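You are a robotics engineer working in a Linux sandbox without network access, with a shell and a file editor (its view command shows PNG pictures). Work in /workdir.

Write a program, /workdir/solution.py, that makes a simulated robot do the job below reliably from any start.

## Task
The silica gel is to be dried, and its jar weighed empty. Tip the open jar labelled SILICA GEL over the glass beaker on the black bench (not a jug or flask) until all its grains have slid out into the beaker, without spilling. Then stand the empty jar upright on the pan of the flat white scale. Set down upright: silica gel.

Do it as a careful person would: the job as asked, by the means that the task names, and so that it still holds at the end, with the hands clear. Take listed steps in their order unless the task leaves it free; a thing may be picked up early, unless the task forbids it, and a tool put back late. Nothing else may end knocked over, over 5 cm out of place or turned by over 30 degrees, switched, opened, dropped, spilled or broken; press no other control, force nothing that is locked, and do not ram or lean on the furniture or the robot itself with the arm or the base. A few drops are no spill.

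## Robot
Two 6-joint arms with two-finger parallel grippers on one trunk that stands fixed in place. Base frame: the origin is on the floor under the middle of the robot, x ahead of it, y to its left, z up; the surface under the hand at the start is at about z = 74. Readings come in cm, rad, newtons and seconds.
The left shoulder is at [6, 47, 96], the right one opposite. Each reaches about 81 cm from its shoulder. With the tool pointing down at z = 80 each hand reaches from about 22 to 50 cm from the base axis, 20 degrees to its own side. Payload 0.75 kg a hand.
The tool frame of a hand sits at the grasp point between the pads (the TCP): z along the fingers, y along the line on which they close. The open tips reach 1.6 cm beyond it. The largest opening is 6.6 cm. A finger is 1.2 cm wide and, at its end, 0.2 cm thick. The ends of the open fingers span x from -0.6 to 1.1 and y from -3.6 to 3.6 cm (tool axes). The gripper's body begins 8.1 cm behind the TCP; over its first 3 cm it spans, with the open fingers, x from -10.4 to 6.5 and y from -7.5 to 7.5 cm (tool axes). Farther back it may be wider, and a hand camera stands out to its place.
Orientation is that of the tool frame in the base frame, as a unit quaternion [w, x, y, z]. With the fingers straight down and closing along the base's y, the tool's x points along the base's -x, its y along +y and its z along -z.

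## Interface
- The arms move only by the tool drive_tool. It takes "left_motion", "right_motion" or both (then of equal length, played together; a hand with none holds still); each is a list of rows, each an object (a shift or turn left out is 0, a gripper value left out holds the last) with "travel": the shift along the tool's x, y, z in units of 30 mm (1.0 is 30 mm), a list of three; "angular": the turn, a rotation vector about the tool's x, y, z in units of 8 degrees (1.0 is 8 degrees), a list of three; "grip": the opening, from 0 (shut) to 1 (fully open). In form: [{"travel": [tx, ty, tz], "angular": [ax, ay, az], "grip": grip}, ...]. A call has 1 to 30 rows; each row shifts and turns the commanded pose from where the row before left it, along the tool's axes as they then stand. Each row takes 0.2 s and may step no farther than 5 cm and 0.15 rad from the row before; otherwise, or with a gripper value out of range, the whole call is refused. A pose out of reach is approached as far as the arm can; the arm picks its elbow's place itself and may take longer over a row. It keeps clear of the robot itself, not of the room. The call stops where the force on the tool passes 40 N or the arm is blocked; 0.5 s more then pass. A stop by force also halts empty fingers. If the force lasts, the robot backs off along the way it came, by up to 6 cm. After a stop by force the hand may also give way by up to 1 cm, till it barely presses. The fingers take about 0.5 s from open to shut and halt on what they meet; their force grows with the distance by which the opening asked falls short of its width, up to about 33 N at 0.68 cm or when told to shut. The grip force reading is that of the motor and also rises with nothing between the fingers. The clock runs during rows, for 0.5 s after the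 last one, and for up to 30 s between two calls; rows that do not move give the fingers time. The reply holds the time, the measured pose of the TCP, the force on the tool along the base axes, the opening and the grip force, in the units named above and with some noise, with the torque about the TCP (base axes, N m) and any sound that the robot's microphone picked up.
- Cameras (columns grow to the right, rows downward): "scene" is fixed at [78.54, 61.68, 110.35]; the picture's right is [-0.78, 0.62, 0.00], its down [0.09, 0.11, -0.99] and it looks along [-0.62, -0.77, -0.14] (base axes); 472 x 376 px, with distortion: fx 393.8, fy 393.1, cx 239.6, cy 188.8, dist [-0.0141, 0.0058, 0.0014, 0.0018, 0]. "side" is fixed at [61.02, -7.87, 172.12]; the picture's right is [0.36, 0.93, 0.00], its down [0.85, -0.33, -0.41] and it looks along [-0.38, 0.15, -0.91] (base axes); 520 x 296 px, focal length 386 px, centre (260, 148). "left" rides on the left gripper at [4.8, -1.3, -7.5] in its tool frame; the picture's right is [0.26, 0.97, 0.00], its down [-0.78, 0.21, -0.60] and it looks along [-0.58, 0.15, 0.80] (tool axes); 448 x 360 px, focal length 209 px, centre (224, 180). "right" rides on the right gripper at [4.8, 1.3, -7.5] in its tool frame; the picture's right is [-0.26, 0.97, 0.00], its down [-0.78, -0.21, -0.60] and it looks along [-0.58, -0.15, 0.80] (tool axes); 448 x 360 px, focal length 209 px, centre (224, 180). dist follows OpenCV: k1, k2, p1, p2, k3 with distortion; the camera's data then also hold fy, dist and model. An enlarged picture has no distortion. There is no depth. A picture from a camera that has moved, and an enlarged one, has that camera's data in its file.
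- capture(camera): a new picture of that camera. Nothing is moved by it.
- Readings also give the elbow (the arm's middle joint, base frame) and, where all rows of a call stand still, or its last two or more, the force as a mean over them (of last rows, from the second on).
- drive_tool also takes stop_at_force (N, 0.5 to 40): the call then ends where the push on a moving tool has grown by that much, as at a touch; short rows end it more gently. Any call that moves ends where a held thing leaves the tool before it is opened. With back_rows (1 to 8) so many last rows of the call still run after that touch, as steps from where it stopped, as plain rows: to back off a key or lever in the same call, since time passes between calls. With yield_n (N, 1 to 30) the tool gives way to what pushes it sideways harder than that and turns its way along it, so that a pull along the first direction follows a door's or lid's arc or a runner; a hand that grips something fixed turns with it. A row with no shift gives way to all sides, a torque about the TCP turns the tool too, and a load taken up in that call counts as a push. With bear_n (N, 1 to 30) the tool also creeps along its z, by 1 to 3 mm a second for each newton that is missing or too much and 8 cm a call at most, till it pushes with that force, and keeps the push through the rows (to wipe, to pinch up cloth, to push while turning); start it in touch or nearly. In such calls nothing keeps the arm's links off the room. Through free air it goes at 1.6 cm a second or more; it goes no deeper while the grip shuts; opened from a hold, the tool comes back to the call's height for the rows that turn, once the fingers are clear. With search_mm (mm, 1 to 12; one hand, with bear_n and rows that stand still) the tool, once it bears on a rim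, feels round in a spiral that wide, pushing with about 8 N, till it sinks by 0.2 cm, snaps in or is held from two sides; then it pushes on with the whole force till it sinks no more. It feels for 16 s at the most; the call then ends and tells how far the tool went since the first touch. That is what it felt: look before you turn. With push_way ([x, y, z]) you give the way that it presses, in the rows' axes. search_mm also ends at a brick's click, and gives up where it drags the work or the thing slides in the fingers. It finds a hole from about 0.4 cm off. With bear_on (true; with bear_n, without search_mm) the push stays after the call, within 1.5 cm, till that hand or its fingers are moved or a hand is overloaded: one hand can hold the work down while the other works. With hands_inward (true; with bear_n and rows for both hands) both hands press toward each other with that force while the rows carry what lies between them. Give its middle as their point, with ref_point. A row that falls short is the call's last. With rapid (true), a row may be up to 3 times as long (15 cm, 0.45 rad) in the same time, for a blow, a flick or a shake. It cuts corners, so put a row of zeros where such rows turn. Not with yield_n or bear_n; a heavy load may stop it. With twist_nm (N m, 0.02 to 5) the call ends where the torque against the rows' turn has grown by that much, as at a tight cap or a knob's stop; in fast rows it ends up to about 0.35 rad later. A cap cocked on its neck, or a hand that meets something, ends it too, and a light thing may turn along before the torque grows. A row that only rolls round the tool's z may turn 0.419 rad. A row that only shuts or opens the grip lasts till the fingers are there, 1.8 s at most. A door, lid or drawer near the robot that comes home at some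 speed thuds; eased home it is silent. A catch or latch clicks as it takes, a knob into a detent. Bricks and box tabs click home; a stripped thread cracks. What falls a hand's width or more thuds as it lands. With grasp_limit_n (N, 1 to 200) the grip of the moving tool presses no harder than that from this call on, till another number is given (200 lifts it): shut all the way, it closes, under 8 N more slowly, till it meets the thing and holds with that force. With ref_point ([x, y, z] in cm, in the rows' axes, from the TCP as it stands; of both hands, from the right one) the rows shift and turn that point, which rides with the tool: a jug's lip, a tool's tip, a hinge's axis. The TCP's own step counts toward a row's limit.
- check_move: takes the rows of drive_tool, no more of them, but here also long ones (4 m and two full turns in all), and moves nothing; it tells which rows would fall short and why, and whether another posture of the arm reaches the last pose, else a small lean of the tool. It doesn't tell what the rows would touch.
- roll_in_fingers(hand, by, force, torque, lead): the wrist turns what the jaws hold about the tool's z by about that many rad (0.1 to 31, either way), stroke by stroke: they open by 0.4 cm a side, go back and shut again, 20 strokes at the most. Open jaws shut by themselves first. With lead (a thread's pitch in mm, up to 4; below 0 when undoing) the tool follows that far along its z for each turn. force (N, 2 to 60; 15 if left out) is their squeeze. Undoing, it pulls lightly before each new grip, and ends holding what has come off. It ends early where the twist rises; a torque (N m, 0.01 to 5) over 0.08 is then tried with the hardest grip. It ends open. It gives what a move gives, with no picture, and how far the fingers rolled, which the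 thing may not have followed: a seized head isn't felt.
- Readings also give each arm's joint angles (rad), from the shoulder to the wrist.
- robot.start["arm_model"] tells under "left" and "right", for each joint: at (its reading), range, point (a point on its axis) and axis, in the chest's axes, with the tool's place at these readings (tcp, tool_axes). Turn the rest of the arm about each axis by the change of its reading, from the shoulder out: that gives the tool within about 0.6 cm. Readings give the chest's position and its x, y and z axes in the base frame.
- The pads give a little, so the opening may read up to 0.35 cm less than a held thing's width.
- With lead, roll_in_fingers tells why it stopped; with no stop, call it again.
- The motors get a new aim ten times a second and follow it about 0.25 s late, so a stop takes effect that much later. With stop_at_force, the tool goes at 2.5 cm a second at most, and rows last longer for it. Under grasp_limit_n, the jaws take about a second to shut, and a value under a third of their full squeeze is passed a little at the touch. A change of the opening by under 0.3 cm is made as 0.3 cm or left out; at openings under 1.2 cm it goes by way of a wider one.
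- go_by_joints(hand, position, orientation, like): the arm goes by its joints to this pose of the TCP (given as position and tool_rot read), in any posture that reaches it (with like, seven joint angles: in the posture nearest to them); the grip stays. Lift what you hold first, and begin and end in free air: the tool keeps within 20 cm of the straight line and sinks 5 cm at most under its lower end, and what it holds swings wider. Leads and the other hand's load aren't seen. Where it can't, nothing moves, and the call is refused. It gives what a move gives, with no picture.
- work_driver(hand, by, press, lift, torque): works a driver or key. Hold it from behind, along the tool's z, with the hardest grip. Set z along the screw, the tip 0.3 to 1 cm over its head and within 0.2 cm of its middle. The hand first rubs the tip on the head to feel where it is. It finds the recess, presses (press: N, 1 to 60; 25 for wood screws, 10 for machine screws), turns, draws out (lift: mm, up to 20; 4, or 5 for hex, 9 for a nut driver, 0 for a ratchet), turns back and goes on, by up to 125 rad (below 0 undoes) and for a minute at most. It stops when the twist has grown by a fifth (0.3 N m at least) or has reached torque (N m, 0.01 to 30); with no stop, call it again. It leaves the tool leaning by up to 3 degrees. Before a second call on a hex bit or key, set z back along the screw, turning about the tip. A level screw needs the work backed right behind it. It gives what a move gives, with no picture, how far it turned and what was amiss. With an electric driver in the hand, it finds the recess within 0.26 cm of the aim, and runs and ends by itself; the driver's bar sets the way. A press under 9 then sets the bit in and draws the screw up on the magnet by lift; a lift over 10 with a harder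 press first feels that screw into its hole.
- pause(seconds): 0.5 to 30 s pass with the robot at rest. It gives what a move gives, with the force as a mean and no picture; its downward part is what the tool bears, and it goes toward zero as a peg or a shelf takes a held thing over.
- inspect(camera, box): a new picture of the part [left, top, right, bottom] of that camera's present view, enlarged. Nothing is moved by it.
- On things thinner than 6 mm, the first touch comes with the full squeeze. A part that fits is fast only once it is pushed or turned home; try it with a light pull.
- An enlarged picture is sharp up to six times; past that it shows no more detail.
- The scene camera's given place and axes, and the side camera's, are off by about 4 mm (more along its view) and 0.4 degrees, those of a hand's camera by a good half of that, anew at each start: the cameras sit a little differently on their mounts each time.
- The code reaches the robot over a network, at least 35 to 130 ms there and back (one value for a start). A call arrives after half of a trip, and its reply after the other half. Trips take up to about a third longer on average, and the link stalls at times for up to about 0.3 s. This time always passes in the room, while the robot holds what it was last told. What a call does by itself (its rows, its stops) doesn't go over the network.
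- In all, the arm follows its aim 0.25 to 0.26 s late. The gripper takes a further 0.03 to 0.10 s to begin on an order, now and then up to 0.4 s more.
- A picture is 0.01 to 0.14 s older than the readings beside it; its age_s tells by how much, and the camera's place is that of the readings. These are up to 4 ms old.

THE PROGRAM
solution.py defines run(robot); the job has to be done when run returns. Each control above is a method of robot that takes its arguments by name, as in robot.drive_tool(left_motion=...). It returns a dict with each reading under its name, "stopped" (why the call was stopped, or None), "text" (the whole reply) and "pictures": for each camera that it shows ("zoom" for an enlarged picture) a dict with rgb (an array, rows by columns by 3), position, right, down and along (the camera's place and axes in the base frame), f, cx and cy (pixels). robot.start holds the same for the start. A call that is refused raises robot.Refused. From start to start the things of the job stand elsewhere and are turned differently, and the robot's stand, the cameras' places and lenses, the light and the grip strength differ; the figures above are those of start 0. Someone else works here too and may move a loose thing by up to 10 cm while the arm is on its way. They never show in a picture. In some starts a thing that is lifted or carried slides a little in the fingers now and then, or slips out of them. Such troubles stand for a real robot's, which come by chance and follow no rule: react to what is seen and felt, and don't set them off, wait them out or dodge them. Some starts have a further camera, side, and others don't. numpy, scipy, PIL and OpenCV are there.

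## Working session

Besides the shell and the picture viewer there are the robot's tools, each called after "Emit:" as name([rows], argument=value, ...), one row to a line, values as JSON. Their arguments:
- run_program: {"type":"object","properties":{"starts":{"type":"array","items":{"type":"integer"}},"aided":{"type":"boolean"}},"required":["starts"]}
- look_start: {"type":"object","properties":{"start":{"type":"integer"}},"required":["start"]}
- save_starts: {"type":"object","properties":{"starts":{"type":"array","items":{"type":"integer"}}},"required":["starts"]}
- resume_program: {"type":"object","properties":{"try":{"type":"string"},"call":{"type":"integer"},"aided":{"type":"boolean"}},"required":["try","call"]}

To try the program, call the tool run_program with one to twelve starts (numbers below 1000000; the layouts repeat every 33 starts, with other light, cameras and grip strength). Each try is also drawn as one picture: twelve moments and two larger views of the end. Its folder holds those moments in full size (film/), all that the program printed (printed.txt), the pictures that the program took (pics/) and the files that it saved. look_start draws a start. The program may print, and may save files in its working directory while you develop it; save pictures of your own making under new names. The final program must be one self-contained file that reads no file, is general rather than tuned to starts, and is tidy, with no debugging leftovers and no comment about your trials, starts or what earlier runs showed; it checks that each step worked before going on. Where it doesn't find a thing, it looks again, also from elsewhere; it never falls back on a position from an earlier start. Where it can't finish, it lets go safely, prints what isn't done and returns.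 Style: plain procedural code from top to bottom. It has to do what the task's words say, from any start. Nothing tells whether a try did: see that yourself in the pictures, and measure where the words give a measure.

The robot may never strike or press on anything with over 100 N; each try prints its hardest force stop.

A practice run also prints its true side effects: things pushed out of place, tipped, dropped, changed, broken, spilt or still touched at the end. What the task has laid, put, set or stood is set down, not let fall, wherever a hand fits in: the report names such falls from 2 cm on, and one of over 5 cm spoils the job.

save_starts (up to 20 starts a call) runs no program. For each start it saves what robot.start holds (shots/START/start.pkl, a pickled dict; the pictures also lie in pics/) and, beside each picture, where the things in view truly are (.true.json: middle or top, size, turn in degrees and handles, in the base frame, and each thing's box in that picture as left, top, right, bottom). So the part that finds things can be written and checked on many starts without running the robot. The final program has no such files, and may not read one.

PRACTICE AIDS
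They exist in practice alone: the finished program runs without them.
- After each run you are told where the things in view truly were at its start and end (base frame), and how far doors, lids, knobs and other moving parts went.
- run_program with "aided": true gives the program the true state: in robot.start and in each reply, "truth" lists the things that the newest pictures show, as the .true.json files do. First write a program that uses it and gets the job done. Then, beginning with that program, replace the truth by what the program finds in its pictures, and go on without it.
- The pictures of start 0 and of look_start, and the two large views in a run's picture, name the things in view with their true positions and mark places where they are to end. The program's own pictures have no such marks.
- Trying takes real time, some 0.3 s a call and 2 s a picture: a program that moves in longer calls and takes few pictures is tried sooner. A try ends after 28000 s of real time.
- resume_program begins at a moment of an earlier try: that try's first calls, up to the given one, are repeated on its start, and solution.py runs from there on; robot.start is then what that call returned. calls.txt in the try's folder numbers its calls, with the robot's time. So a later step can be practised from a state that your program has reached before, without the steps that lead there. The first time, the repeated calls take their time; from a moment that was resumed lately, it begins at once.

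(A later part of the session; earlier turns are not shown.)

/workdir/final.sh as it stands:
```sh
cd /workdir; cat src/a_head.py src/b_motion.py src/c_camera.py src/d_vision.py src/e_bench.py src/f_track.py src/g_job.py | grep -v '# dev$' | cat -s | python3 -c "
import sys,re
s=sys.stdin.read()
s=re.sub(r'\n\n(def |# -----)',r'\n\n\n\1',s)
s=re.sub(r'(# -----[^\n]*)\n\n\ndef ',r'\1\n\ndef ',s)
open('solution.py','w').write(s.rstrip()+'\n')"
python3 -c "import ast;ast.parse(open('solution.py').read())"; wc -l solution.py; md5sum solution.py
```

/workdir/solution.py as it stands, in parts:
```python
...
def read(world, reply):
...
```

View /workdir/v/a.png

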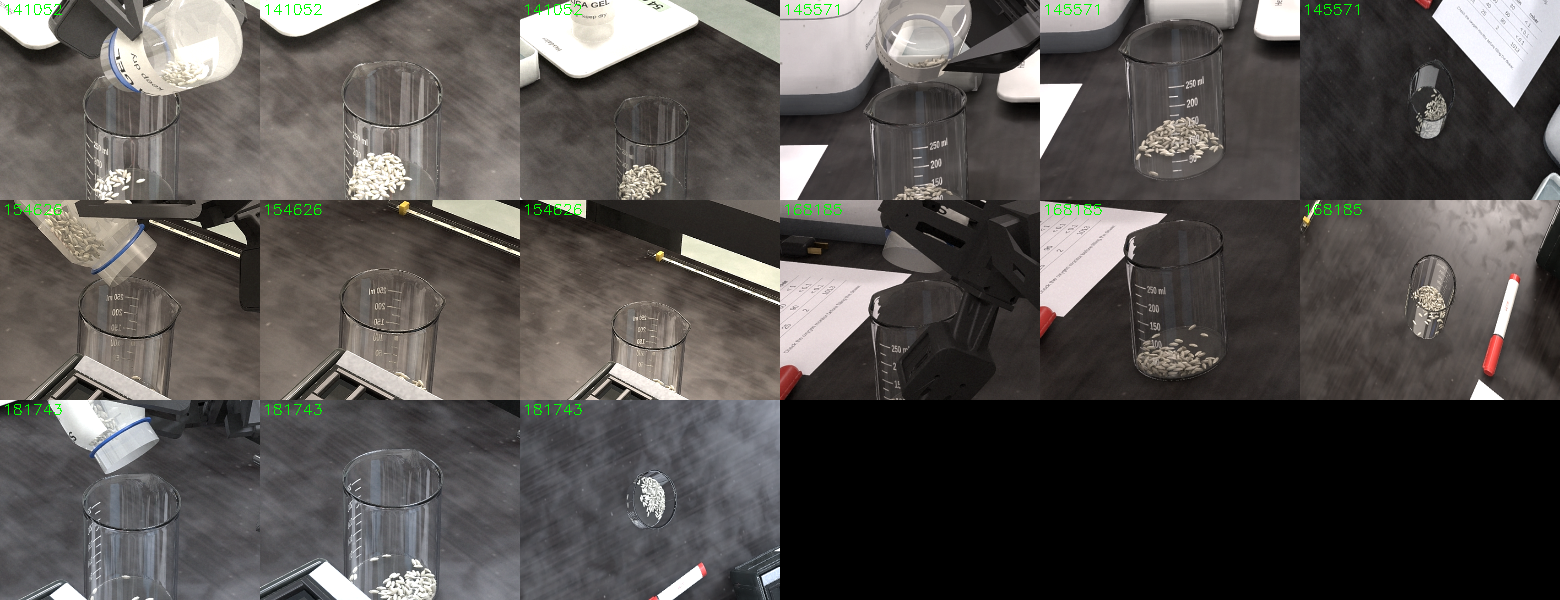

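```bash
cd /workdir; sh lg.sh 029_start31 150 | grep -v -E "= fallen|heading" | head -120; cat lg.sh
```

```text
 0.0 SCENARIO {topple: (lay, (-4, 4, 0))}
 4.3 SEARCH jar
 4.3 = jar 3.18 [44.53 -0.56 78.65] ERR [ 0.33 -0.36]
 4.3 SEARCH beaker
 4.3 = beaker 2.9 [46.94 8.47 78.75] ERR [ 0.14 -0.33]
 4.3 scale [ 30.5 -17. ] 0.0 0.7 true [30.5, -17.0, 74.9]
 12.9 = jar 3.44 [44.42 -0.61 78.65] ERR [ 0.22 -0.41]
 12.9 = beaker 3.16 [46.82 8.41 78.75] ERR [ 0.02 -0.39]
 17.8 = jar 3.58 [44.39 -0.61 78.65] ERR [ 0.19 -0.41]
 17.8 = beaker 3.14 [46.79 8.47 78.75] ERR [-0.01 -0.33]
 17.8 grip right [32. 0.] 4.7 True offsets [-0.41 0.17 -0.18 0.63 -0.14 -2.71]
 24.1 way in (6.0, 10.0) True [-0.17 -0.01 -0.2 ] [ 0.89 0.4 2.01 -0.03 -0.27 0.07] [0.8, 2.3, 3.7]
 24.1 = jar 3.61 [44.38 -0.53 78.65] ERR [ 0.18 -0.33]
 24.1 = beaker 2.42 [46.78 8.49 78.75] ERR [-0.02 -0.31]
 28.1 way in (4.5, 6.5) True [-0.02 0.14 -0.08] [ 0.89 0.53 1.94 -0.03 -0.33 0.05] [-7.7, -9.8, 4.6]
 28.1 = jar 3.57 [44.35 -0.51 78.65] ERR [ 0.15 -0.31]
 28.1 = beaker 2.42 [46.76 8.52 78.75] ERR [-0.04 -0.28]
 32.8 way in (3.3, 1.5) True [-0.04 0.06 -0.08] [ 0.89 0.68 1.88 -0.01 -0.43 0.04] [-6.9, -8.3, 7.1]
 34.5 way in (0.0, 0.0) True [0.03 0.05 0.01] [ 0.89 0.78 1.72 -0.02 -0.37 0.06] [-9.1, -9.9, 6.0]
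 36.0 gap 5.7 {centre: [44.2, -0.2, 78.7], yaw: 96.0, tilt: 0, foot_top_z: [74.0, 83.3]}
 40.3 = held 3.77 [40.52 -5.37 94.21] tilt 2 ERR [ 0.12 -0.27 0.01] tilt 2 in hand [-2.56 0.01 -1.8 ] [33.28 0.3 ]
 40.3 FAKE topple lay (-4, 4, 0)
 40.3 LAY [40.36 3.5 ] 250.77
 64.8 SEARCH jar
 64.8 = beaker 3.2 [46.68 8.44 78.75] ERR [-0.42 -0.56]
 64.8 scale [ 30.5 -17.5] 0.0 0.75 true [30.5, -17.0, 74.9]
154.4 = beaker 3.19 [46.7 8.42 78.75] ERR [-0.4 -0.58]
154.4 fallen grip right [40.25 3.45 77. ] [-0.33 -0.95 0. ] [-0.9 -0. -0.44] 2.05 {centre: [40.2, 3.6, 76.9], yaw: -19.0, tilt: 91, foot_top_z: [72.6,
161.7 way in (6.0, 10.0) True [ 0.07 -0.04 -0.02] [0.9 0.53 1.51 0.22 0.69 2.71] [-9.7, -12.3, 1.3]
161.7 = beaker 2.47 [46.72 8.47 78.75] ERR [-0.38 -0.53]
165.9 way in (4.5, 6.5) True [-0.04 0.13 -0.08] [0.91 0.64 1.46 0.23 0.64 2.69] [-10.5, -12.0, 1.5]
165.9 = beaker 2.47 [46.74 8.48 78.75] ERR [-0.36 -0.52]
170.0 way in (3.3, 1.5) True [ 0. -0.09 0.08] [0.92 0.76 1.42 0.26 0.56 2.68] [-8.6, -10.8, 4.9]
172.4 way in (0.0, 0.0) True [-0.12 -0.01 -0.28] [0.94 0.89 1.22 0.22 0.63 2.73] [-3.3, -2.9, -0.4]
173.9 gap 5.7 {centre: [40.1, 3.6, 76.9], yaw: -19.0, tilt: 91, foot_top_z: [72.6, 81.2]}
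177.9 = held 0.95 [38.37 -2.51 89.95] tilt 89 ERR [ 0.07 -0.31 0.05] tilt 90 in hand [-3.77 0.01 0.29] [26.59 0.02]
186.5 = held 3.83 [39.6 -0.49 95.64] ERR [ 0. -0.39 0.04] tilt 0 in hand [-3.91 -0. 0.47] [26.11 0.1 ]
186.5 = held 3.82 [39.59 -0.49 95.66] ERR [-0.01 -0.39 0.06] tilt 0 in hand [-3.92 0. 0.46] [26.11 0.12]
186.5 goal {thing: jar, place: array([40., -2., 74.]), pitch: (0.4556911373687185), foot: array([ 2.99, -0.01, 3.85]), lean: (0.0), swerve: (-0.959931
193.8 t 193.8 stopped (right hand): the held thing left the tool; the commanded pose is now the measured one [heard: thud, stopped (right hand): the h
200.6 SEARCH jar
200.6 = jar 3.49 [40.25 0.44 78.65] ERR [ 0.05 -0.36]
200.6 = beaker 3.16 [46.76 8.49 78.75] ERR [-0.34 -0.51]
200.6 scale [ 30.5 -17.5] 0.0 0.74 true [30.5, -17.0, 74.9]
206.1 = jar 3.71 [40.26 0.45 78.65] ERR [ 0.06 -0.35]
206.1 = beaker 3.17 [46.77 8.51 78.75] ERR [-0.33 -0.49]
206.1 grip right [ 26. -35.] 5.21 True offsets [-0.28 -0.11 0.64 0.65 -0.91 -3.64]
213.3 way in (6.0, 10.0) True [ 0.05 -0.12 -0.09] [ 1.27 0.52 1.87 1.37 -0.76 -0.78] [-3.1, -9.4, 4.1]
213.3 = jar 3.72 [40.25 0.48 78.65] ERR [ 0.05 -0.32]
213.3 = beaker 2.44 [46.78 8.54 78.75] ERR [-0.32 -0.46]
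217.1 way in (4.5, 6.5) True [-0.04 0.11 -0.04] [ 1.25 0.63 1.81 1.32 -0.77 -0.7 ] [-3.3, -12.4, 4.5]
217.1 = jar 3.75 [40.26 0.49 78.65] ERR [ 0.06 -0.31]
217.1 = beaker 2.44 [46.8 8.55 78.75] ERR [-0.3 -0.45]
221.7 way in (3.3, 1.5) True [ 0.09 -0.1 -0.07] [ 1.23 0.78 1.75 1.23 -0.79 -0.58] [0.5, 0.3, 4.8]
224.3 way in (0.0, 0.0) True [ 0.09 -0.07 -0.13] [ 1.18 0.87 1.61 1.27 -0.77 -0.67] [-2.3, -6.0, 0.1]
225.8 gap 5.7 {centre: [40.3, 0.6, 78.7], yaw: 97.0, tilt: 0, foot_top_z: [74.0, 83.4]}
230.0 = held 3.39 [33.8 -1.89 91.84] tilt 6 ERR [-0.5 -0.49 0.34] tilt 17 in hand [-0.24 -0.05 -1.63] [32.41 -0.45]
236.4 down 9.0 [-0.23 -0.06 -0.36] [-8.9, -12.6, 1.7] [81.6, 92.1] 10
236.4 = held 3.68 [40.31 0.54 86.96] tilt 5 ERR [ 0.01 -0.46 0.16] tilt 10 in hand [-0.08 -0.11 -1.5 ] [37.89 -0.24]
239.3 down 8.25 [ 0.11 -0.11 -0.03] [-8.9, -12.2, 1.6] [81.7, 91.8] 6
240.3 down 7.5 [-0. 0.13 0.19] [-7.8, -11.9, 4.3] [81.1, 91.2] 5
242.0 down 6.75 [-0.04 -0.11 -0.22] [1.0, 2.5, 4.5] [80.1, 90.1] 5
243.0 down 6.0 [ 0.02 -0.07 -0.06] [1.8, 1.1, 5.3] [79.4, 89.5] 6
243.0 = held 2.82 [40.47 0.73 84.61] tilt 4 ERR [ 0.07 -0.17 0.21] tilt 6 in hand [-0.16 -0.1 -1.41] [42.17 -0.65]
245.8 down 5.25 [-0. -0.11 -0.18] [-9.3, -12.9, 1.9] [78.9, 88.3] 1
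246.8 down 4.5 [0.05 0.04 0.07] [-7.6, -12.9, 3.7] [78.3, 87.8] 1
248.2 down 3.75 [-0.16 0.05 -0.02] [1.7, 2.2, 5.2] [77.5, 87.0] 2
249.2 down 3.0 [ 0.08 -0.14 -0.03] [-0.2, 1.1, 5.3] [76.7, 86.1] 1
249.2 = held 2.82 [40.42 0.34 81.59] tilt 1 ERR [ 0.12 -0.06 0.19] tilt 1 in hand [-0.13 -0.11 -1.41] [43.35 -1.15]
251.8 down 2.25 [-0.04 -0.07 -0.02] [-9.5, -11.0, 3.3] [76.0, 85.4] 1
252.8 down 1.5 [-0.09 0.05 0.16] [-6.6, -11.2, 4.6] [75.4, 84.9] 1
253.9 down 0.75 [ 0.04 -0.01 0.1 ] [-7.6, -10.8, 5.4] [74.6, 84.1] 1
254.9 down 0.0 [0.08 0.03 0.2 ] [-7.6, -10.6, 6.6] [74.0, 83.4] 1
256.4 down -0.75 [0.3 0.24 0.93] [-4.3, -4.4, 9.4] [74.0, 83.4] 1
258.6 open [0.22 0.12 0.04] {centre: [40.6, 0.7, 78.6], yaw: 129.0, tilt: 0, foot_top_z: [74.0, 83.3]}
263.0 left {centre: [40.6, 0.7, 78.6], yaw: 129.0, tilt: 0, foot_top_z: [74.0, 83.3]}
265.0 = jar 3.43 [40.7 0.43 78.65] ERR [ 0.1 -0.27]
265.0 = beaker 3.16 [46.85 8.64 78.75] ERR [-0.25 -0.36]
265.0 scale [ 30.5 -17. ] 0.0 0.74 true [30.5, -17.0, 74.9]
270.1 = jar 3.67 [40.69 0.42 78.65] ERR [ 0.09 -0.28]
270.1 = beaker 3.14 [46.85 8.66 78.75] ERR [-0.25 -0.34]
270.1 grip right [ 26. -35.] 5.21 True offsets [-0.23 -0.12 0.35 0.56 -0.57 -3.41]
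276.7 way in (6.0, 10.0) True [-0.07 -0.11 0.06] [ 1.26 0.52 1.87 1.39 -0.76 -0.8 ] [0.6, 1.8, 5.3]
276.7 = jar 3.72 [40.69 0.45 78.65] ERR [ 0.09 -0.25]
276.7 = beaker 2.43 [46.86 8.67 78.75] ERR [-0.24 -0.33]
280.5 way in (4.5, 6.5) True [-0.08 -0. -0.3 ] [ 1.24 0.64 1.81 1.32 -0.76 -0.7 ] [-1.3, -4.7, -1.7]
280.5 = jar 3.77 [40.69 0.45 78.65] ERR [ 0.09 -0.25]
280.5 = beaker 2.42 [46.87 8.68 78.75] ERR [-0.23 -0.32]
285.5 way in (3.3, 1.5) True [ 0.19 -0.03 -0.1 ] [ 1.22 0.79 1.74 1.24 -0.79 -0.59] [-3.9, -5.0, -1.7]
287.1 way in (0.0, 0.0) True [-0.05 -0.06 -0.08] [ 1.17 0.87 1.61 1.26 -0.76 -0.64] [-4.7, -11.5, 7.2]
288.6 gap 5.74 {centre: [40.7, 0.5, 78.7], yaw: 129.0, tilt: 0, foot_top_z: [74.0, 83.3]}
293.0 = held 3.78 [34.9 -1.43 93.94] tilt 1 ERR [ 0.1 -0.13 0.04] tilt 2 in hand [-3.1 0.01 -1.59] [26.14 0.08]
293.0 refused
297.8 = held 3.64 [49.43 6.27 94.06] tilt 2 ERR [ 0.13 -0.23 0.06] tilt 3 in hand [-2.83 0.01 -1.87] [27.93 0.42]
297.8 = beaker 2.21 [46.93 8.71 78.75] ERR [-0.17 -0.29]
305.7 tip 92.0 0.61 True 0 [-0.16 -0.13 -0.35] [ 1.02 0.89 1.21 -0.01 -0.23 1.82] room 1.09
305.7 = held - [44.13 13.7 89.63] tilt 91 ERR [ 0.33 -0.6 0.13] tilt 90 in hand [-2.83 0.01 -1.87] [27.93 0.42]
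305.7 = held 2.79 [43.99 14.06 89.51] tilt 92 ERR [ 0.19 -0.24 0.01] tilt 90 in hand [-2.57 -0.01 -1.74] [30.07 -0.4 ]
305.7 = beaker 1.26 [46.92 8.71 78.75] ERR [-0.18 -0.29]
311.3 tip 110.0 0.72 True 0 [-0.07 -0.07 -0.25] [ 0.99 0.91 1.23 -0.02 -0.37 2.16] room 1.0
311.3 = held - [45.35 13.2 89.69] tilt 110 ERR [ 0.15 -0.2 -0.01] tilt 108 in hand [-2.57 -0.01 -1.74] [30.07 -0.4 ]
311.3 = held 1.88 [45.38 13.23 89.67] tilt 109 ERR [ 0.18 -0.17 -0.03] tilt 108 in hand [-2.55 0. -1.79] [32.08 -0.25]
311.3 = beaker 0.67 [46.92 8.71 78.75] ERR [-0.18 -0.29]
315.9 tip 130.0 0.85 True 0 [ 0.01 -0.03 -0.29] [ 0.97 0.94 1.27 -0.02 -0.56 2.54] room 1.11
315.9 = held - [46.5 11.97 89.92] tilt 130 ERR [ 0.2 -0.23 0.02] tilt 129 in hand [-2.55 0. -1.78] [32.08 -0.25]
315.9 = held 1.73 [46.54 11.94 89.85] tilt 128 ERR [ 0.24 -0.26 -0.05] tilt 129 in hand [-2.55 -0.01 -1.89] [34.68 -0.51]
321.2 tip 180.0 1.0 True 0 [-0.19 0.26 0.22] [ 0.95 0.97 1.32 -0.02 -0.86 2.96] room 0.96
321.2 = held - [47.01 10.02 90.88] tilt 151 ERR [ 0.21 -0.18 -0.12] tilt 153 in hand [-2.55 -0.01 -1.89] [34.68 -0.51]
323.3 tip 145.15 0.96 True 0 [ 0.12 -0.02 -0.34] [ 0.95 0.97 1.29 -0.02 -0.77 2.86] room 0.78
323.3 = held - [47.32 10.67 90.26] tilt 145 ERR [ 0.12 -0.13 0.06] tilt 149 in hand [-2.55 -0.01 -1.89] [34.68 -0.51]
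325.5 tip 180.0 1.0 True 0 [ 0.1 -0.09 0.07] [ 0.94 0.97 1.33 -0.02 -0.86 2.97] room 0.77
325.5 = held - [47.31 9.67 90.72] tilt 151 ERR [ 0.21 -0.13 0.02] tilt 155 in hand [-2.55 -0.01 -1.89] [34.68 -0.51]
327.7 tip 145.15 0.96 True 0 [-0.16 0.11 -0.34] [ 0.96 0.97 1.29 -0.01 -0.76 2.85] room 0.77
327.7 = held - [47.05 10.8 90.26] tilt 145 ERR [ 0.15 -0.1 0.06] tilt 148 in hand [-2.55 -0.01 -1.89] [34.68 -0.51]
330.1 tip 180.0 1.0 True 0 [-0.18 0.07 -0.02] [ 0.95 0.97 1.33 -0.02 -0.86 2.97] room 0.78
330.1 = held - [47.03 9.83 90.64] tilt 151 ERR [ 0.13 -0.17 0.04] tilt 155 in hand [-2.55 -0.01 -1.89] [34.68 -0.51]
341.9 tip 0.0 0.0 True 0 [-0.19 0.03 0.14] [ 0.89 0.71 1.16 -0.01 0.31 0.05] room 1.05
341.9 = held - [49.42 6.63 94.48] tilt 1 ERR [ 0.02 -0.07 -0.12] tilt 5 in hand [-2.55 -0.01 -1.89] [34.68 -0.51]
343.0 = held 3.66 [49.61 6.48 94.36] tilt 4 ERR [ 0.11 -0.22 0.16] tilt 3 in hand [-3.03 0.01 -1.88] [30.95 -0.02]
346.7 grain area 0.0
# compact log: drop the per-camera lines
grep -v -E "^ *[0-9.]+     (left|right|side|scene) " runs/$1/log.txt | sed -E -e "s/'name': 'silica gel jar', //; s/'size': \[6.0, 6.0, 9.3\], //; s/np.float64//g; s/ tilt 0 ERR/ ERR/; s/ +/ /g; s/'//g; s/ 0.05\] tilt 0/]/" | cut -c1-${2:-150}
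```

```bash
cd /workdir; sh final.sh; awk 'length>120' solution.py; grep -n -i -E "note\(|keep\(|fake\(|DEV|truth|pickle|open\(" solution.py; python3 -m pyflakes solution.py; python3 - <<'E'
import ast,re
s=open('solution.py').read(); t=ast.parse(s)
names=[n.name for n in t.body if isinstance(n,ast.FunctionDef)]
for n in t.body:
    if isinstance(n,ast.Assign):
        for g in n.targets: names+=[x.id for x in ast.walk(g) if isinstance(x,ast.Name)]
print('unused',[n for n in names if len(re.findall(r'\b'+n+r'\b',s))<2])
for f in t.body:
    if isinstance(f,ast.FunctionDef):
        st={x.id for x in ast.walk(f) if isinstance(x,ast.Name) and isinstance(x.ctx,ast.Store)}|{a.arg for a in f.args.args}
        ld={x.id for x in ast.walk(f) if isinstance(x,ast.Name) and isinstance(x.ctx,ast.Load)}
        if st-ld-{'_'}: print(f.name,st-ld)
E
grep -n -B3 -A1 "^def about\|^def pour_ease" solution.py
```

```text
1338 solution.py
a7e0adeec64eeddebbec8e41a0d66c41  solution.py
unused ['run']
79-    return np.arctan2(np.hypot(axis[0], axis[1]), axis[2])
80-
81-
82:def about(axis, angle):
83-    """Rotation matrix about the x, y or z axis (0, 1 or 2)."""
--
946-    return None, tilt
947-
948-
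949:def pour_ease(world, arm, ring, axis):
950-    """0 if this arm can't pour with this grip, else up to 1, and less where its elbow is nearly straight."""
python3.13: No module named pyflakes
```

```bash
cd /workdir; cp solution.py clean_v31.py; rm -rf src_v31; cp -r src src_v31; python3 -c "print([s%33 for s in [186253,190775,195298,199820,204342,208866,213389,217912,222435,226957,231480,236002]], [s%33 for s in [240524,245047,249569,254092,258614,263136,267659,272182,276704,330008,333328,336614,339910,343230]])"
```

```text
[1, 2, 4, 5, 6, 9, 11, 13, 15, 16, 18, 19] [20, 22, 23, 25, 26, 27, 29, 31, 32, 8, 28, 14, 10, 30]
```

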